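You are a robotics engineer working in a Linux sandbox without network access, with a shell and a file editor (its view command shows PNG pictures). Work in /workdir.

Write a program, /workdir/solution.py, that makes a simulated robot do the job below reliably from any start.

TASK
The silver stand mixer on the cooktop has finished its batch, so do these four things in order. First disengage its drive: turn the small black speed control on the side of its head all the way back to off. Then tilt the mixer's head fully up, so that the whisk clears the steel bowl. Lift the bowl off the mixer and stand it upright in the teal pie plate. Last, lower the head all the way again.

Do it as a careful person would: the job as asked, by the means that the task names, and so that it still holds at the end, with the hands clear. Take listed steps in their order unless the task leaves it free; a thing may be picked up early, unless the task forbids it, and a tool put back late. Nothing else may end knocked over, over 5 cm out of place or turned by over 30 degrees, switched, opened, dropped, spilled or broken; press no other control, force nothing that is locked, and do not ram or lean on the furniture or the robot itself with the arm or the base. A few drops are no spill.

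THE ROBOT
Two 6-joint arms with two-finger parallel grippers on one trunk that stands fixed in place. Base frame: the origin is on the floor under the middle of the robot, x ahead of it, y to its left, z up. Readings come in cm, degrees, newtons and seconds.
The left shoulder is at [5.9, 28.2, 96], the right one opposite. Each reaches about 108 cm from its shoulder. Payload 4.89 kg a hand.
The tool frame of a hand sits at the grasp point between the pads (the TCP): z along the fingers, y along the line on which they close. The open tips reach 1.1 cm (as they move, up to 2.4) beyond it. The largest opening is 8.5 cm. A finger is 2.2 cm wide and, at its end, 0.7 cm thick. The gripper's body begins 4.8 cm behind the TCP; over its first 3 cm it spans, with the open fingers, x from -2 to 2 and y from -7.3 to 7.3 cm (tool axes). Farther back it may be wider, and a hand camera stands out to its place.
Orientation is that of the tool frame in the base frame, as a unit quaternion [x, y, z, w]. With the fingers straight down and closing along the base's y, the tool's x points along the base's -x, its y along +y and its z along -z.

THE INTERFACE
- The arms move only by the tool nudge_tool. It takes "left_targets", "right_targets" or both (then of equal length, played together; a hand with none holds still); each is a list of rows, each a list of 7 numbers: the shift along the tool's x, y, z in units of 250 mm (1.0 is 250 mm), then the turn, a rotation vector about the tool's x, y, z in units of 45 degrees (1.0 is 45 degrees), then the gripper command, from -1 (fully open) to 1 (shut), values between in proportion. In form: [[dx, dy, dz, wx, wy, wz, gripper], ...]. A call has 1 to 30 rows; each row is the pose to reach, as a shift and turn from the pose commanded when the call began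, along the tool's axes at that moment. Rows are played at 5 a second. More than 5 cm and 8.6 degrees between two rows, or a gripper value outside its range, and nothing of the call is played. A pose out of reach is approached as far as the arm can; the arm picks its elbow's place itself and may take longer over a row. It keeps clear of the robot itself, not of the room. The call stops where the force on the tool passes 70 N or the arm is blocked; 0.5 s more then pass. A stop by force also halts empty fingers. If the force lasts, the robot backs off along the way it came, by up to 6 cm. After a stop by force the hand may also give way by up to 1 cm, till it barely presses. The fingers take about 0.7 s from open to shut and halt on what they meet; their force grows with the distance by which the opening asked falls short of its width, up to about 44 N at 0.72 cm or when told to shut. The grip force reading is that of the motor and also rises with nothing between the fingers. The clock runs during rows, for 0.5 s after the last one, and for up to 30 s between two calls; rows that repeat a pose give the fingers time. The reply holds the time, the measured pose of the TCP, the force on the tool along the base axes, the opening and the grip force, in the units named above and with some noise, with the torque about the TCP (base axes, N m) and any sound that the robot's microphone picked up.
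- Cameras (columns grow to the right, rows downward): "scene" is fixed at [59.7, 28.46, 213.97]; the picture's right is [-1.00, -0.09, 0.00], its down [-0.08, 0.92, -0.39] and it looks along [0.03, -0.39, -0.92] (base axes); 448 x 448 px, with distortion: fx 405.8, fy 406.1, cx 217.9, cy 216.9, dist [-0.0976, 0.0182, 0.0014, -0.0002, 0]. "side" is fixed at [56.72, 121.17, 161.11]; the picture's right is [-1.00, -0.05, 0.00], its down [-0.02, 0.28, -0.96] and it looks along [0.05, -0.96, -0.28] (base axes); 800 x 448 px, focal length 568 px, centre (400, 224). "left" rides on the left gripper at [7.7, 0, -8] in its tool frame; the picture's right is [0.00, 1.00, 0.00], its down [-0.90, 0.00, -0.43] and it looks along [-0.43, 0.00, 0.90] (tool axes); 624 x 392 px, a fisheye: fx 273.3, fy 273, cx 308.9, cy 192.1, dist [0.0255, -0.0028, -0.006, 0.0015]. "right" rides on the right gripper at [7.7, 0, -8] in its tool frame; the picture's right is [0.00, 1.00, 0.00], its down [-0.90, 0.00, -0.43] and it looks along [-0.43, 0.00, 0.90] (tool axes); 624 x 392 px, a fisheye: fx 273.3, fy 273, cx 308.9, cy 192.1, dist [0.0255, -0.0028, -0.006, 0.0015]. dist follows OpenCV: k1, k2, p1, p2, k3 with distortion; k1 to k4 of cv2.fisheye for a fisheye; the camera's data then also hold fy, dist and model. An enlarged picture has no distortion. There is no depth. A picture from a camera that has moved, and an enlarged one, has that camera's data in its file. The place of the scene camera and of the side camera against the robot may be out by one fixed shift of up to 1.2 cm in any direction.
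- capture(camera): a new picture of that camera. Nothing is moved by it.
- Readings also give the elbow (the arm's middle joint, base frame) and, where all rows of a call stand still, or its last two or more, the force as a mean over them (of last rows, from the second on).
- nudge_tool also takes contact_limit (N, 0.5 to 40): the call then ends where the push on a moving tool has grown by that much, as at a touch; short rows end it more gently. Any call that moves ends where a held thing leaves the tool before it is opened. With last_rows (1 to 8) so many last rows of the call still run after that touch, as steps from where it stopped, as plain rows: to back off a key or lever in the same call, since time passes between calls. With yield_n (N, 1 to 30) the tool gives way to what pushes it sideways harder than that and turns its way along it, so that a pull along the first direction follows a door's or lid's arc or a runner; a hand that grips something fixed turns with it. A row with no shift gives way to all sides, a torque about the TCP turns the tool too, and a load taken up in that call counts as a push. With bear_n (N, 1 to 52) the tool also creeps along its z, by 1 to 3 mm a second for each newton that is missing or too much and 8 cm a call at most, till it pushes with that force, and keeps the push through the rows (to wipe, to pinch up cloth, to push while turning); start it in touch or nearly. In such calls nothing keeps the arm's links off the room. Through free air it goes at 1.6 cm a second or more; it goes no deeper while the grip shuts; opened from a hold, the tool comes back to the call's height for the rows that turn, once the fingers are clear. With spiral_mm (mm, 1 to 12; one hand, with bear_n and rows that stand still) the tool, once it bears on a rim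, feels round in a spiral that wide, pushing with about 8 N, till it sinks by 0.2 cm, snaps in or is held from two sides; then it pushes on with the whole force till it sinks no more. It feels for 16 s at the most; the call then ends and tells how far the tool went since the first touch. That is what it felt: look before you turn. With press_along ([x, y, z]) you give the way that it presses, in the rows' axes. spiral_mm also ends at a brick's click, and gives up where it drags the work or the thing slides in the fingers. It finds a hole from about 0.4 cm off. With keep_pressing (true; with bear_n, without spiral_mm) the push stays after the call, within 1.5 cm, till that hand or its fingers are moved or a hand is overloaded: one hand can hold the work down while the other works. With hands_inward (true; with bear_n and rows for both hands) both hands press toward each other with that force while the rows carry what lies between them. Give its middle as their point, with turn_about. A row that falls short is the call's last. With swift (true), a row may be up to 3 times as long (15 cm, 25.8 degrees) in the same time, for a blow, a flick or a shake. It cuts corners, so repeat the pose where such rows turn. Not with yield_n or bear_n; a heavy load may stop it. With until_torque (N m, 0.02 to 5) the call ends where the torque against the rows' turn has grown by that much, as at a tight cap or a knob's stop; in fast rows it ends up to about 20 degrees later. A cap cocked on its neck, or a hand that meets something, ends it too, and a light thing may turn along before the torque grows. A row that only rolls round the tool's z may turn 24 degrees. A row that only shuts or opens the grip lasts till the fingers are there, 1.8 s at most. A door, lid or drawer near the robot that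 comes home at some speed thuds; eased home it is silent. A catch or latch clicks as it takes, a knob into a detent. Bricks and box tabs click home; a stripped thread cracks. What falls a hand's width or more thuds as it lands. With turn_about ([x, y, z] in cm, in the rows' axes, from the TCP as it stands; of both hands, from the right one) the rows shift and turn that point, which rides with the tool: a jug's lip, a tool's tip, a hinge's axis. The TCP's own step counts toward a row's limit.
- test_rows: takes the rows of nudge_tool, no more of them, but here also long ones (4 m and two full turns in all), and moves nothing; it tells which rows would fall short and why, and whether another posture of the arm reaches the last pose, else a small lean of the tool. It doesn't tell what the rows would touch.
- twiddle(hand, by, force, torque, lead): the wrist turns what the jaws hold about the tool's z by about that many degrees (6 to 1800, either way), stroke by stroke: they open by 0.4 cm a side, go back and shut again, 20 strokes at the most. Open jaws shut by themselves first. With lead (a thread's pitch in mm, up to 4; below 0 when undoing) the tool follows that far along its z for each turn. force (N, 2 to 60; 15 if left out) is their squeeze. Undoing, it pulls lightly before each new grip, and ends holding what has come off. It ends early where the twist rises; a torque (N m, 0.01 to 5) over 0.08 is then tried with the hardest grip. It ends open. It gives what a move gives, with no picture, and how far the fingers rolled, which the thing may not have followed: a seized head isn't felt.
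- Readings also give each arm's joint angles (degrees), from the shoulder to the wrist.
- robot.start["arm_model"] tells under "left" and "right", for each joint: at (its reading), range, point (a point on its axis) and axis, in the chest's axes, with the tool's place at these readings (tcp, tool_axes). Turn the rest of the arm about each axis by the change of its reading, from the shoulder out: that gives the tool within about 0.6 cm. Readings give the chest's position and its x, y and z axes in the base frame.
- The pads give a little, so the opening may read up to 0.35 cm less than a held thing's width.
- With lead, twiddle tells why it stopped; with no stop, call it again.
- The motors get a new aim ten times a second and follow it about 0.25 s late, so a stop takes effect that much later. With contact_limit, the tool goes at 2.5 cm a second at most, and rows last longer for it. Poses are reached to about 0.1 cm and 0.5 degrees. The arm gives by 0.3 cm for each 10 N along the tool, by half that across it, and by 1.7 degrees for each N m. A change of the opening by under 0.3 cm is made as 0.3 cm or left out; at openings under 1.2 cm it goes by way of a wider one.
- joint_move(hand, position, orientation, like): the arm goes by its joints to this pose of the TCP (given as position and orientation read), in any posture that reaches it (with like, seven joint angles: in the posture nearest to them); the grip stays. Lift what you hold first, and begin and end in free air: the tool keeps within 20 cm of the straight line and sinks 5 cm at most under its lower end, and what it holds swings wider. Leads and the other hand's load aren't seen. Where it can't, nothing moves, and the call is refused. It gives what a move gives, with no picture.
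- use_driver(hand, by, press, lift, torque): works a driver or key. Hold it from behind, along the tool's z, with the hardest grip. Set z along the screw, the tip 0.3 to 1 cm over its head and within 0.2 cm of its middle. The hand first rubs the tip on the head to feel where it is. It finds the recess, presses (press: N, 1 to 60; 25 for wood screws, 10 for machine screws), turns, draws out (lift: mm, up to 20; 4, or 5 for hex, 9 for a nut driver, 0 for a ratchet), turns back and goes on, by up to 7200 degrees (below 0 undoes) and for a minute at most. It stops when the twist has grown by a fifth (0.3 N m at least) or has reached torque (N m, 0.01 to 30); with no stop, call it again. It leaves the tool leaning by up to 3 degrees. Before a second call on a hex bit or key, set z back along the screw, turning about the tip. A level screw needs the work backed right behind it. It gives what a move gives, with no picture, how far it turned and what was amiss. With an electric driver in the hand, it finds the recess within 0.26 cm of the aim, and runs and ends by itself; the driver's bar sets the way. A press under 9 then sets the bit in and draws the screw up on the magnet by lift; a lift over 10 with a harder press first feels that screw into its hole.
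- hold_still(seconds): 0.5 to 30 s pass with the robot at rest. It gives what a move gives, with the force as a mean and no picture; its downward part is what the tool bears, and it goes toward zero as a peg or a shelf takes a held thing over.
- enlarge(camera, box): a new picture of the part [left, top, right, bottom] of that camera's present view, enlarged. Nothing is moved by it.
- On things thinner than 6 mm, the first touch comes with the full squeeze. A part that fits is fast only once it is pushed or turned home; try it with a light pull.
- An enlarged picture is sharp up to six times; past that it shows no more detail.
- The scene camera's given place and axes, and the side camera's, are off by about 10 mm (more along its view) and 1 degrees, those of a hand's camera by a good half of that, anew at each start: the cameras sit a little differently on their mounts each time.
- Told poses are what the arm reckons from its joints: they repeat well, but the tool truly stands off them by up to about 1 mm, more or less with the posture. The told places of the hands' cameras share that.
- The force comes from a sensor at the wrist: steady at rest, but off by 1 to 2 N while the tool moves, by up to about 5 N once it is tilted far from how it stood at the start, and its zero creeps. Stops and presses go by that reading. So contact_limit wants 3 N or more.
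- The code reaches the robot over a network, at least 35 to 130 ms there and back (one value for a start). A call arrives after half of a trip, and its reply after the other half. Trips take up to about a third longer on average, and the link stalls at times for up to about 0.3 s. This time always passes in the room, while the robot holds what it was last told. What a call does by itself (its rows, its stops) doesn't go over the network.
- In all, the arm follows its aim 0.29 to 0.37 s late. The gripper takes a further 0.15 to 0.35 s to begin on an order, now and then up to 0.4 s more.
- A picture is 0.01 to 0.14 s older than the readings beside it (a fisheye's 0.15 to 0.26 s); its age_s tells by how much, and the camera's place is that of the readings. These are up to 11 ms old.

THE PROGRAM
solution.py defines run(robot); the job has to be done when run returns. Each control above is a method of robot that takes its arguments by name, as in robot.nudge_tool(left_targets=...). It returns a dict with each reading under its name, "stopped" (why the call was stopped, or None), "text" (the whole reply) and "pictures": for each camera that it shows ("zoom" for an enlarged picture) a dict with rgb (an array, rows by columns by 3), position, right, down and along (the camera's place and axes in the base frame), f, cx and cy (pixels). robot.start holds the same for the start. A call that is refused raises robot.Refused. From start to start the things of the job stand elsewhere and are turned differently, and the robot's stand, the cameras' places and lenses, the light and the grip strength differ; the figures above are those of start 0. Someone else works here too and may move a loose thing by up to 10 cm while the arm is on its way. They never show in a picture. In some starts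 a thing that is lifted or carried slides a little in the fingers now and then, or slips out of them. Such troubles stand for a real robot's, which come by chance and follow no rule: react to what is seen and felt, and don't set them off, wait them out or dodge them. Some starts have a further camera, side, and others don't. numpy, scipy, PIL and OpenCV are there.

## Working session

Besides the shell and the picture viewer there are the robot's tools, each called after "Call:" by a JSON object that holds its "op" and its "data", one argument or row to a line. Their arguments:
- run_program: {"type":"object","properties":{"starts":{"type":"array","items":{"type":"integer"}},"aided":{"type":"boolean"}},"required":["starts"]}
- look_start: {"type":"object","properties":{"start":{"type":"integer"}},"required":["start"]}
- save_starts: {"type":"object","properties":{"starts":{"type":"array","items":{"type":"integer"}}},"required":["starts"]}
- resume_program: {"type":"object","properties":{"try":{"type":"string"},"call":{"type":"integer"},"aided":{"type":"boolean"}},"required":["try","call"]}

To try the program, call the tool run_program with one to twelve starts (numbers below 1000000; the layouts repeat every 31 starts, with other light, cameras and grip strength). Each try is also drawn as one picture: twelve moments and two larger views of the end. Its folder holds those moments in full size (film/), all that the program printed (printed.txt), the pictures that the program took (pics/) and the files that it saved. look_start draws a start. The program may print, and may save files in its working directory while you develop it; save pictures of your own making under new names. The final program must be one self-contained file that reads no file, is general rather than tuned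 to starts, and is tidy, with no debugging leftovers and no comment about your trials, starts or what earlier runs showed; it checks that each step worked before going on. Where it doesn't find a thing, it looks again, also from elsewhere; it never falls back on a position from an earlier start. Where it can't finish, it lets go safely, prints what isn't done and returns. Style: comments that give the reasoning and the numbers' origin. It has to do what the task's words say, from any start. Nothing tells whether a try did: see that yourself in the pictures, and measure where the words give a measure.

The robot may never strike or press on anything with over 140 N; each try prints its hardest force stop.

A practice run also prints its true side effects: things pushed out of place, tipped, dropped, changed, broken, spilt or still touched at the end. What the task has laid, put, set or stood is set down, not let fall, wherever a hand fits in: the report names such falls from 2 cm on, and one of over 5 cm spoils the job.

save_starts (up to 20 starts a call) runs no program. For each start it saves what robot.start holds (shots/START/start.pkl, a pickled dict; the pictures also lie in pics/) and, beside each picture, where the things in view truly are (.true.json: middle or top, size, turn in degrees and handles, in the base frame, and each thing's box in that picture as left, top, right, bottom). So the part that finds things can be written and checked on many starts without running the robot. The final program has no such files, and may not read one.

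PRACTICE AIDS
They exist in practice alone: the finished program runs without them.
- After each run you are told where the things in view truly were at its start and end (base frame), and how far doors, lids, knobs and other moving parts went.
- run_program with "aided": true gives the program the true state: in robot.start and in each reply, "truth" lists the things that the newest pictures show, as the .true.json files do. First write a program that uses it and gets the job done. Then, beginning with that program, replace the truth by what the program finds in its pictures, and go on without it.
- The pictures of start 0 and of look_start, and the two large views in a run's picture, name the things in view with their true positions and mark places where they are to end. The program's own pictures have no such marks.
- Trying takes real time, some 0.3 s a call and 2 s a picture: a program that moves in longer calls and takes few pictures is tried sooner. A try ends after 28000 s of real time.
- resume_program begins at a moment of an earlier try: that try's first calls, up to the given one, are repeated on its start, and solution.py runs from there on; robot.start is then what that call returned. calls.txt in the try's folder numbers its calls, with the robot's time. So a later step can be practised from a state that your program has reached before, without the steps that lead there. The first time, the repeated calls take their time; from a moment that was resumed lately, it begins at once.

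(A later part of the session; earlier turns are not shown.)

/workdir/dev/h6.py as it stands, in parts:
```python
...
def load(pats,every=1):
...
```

View /workdir/runs/024_start1036/film.png

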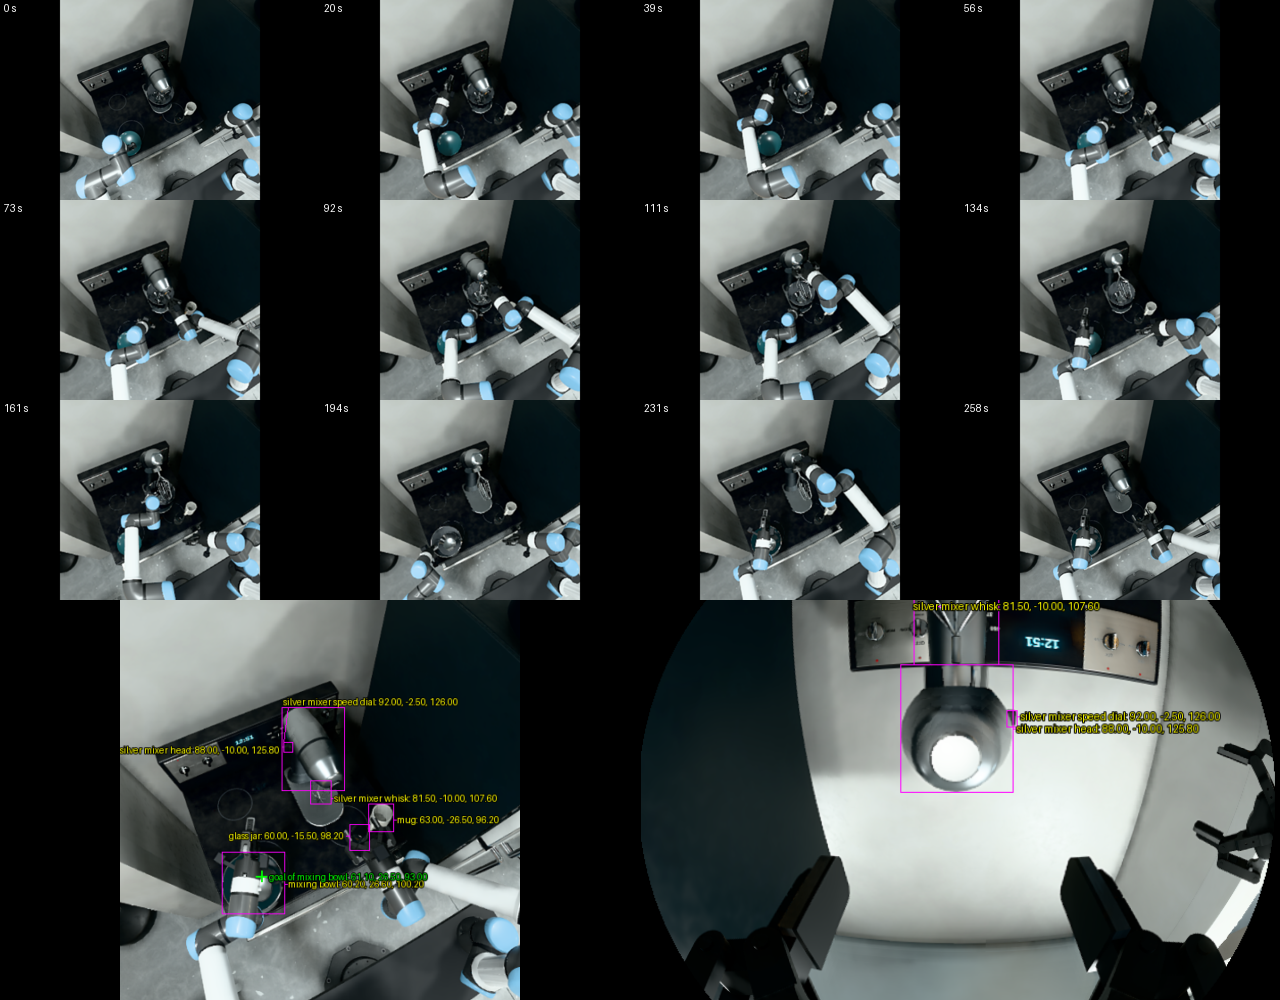

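```bash
cd /workdir; python3 - <<'EOF'
import glob,json,os,numpy as np
from scipy.spatial.transform import Rotation as R
out=[]
for d in sorted(glob.glob('runs/02[345]_*')):
    L=[json.load(open(f)) for f in sorted(glob.glob(d+'/pics/*_left.json'))]
    ax=[np.column_stack([j['right'],j['down'],j['along']]) for j in L]
    # last left pictures: ... grasp look, carry looks, look after release, two side looks
    down=[i for i,a in enumerate(ax) if i>0 and a[2,2]<-0.55 and L[i]['position'][2]<130]
    ref=ax[down[1]]
    turn=[np.degrees(R.from_matrix(ref.T@ax[i]).magnitude()) for i in down[1:]]
    out.append((d[-4:],len(down),round(max(turn),1)))
print(out)
print(sorted(o[2] for o in out))
EOF
```

```text
[('1023', 11, np.float64(4.5)), ('1024', 10, np.float64(2.5)), ('1025', 7, np.float64(3.2)), ('1026', 10, np.float64(2.8)), ('1027', 5, np.float64(2.6)), ('1028', 11, np.float64(3.2)), ('1029', 9, np.float64(2.5)), ('1030', 4, np.float64(2.3)), ('1031', 7, np.float64(2.6)), ('1032', 9, np.float64(4.3)), ('1033', 9, np.float64(2.6)), ('1034', 10, np.float64(2.7)), ('1035', 10, np.float64(10.2)), ('1036', 11, np.float64(9.8)), ('1037', 10, np.float64(5.6)), ('1038', 9, np.float64(3.4)), ('1039', 4, np.float64(3.7)), ('1040', 6, np.float64(3.1)), ('1041', 9, np.float64(2.8)), ('1042', 10, np.float64(3.4)), ('1043', 3, np.float64(1.0)), ('1044', 10, np.float64(4.0)), ('1045', 9, np.float64(4.1)), ('1046', 10, np.float64(2.4)), ('1047', 6, np.float64(3.4)), ('1048', 10, np.float64(3.3)), ('1049', 9, np.float64(3.2)), ('1050', 7, np.float64(3.2)), ('1051', 9, np.float64(3.1)), ('1052', 6, np.float64(2.9)), ('1053', 10, np.float64(3.8))]
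[np.float64(1.0), np.float64(2.3), np.float64(2.4), np.float64(2.5), np.float64(2.5), np.float64(2.6), np.float64(2.6), np.float64(2.6), np.float64(2.7), np.float64(2.8), np.float64(2.8), np.float64(2.9), np.float64(3.1), np.float64(3.1), np.float64(3.2), np.float64(3.2), np.float64(3.2), np.float64(3.2), np.float64(3.3), np.float64(3.4), np.float64(3.4), np.float64(3.4), np.float64(3.7), np.float64(3.8), np.float64(4.0), np.float64(4.1), np.float64(4.3), np.float64(4.5), np.float64(5.6), np.float64(9.8), np.float64(10.2)]
```

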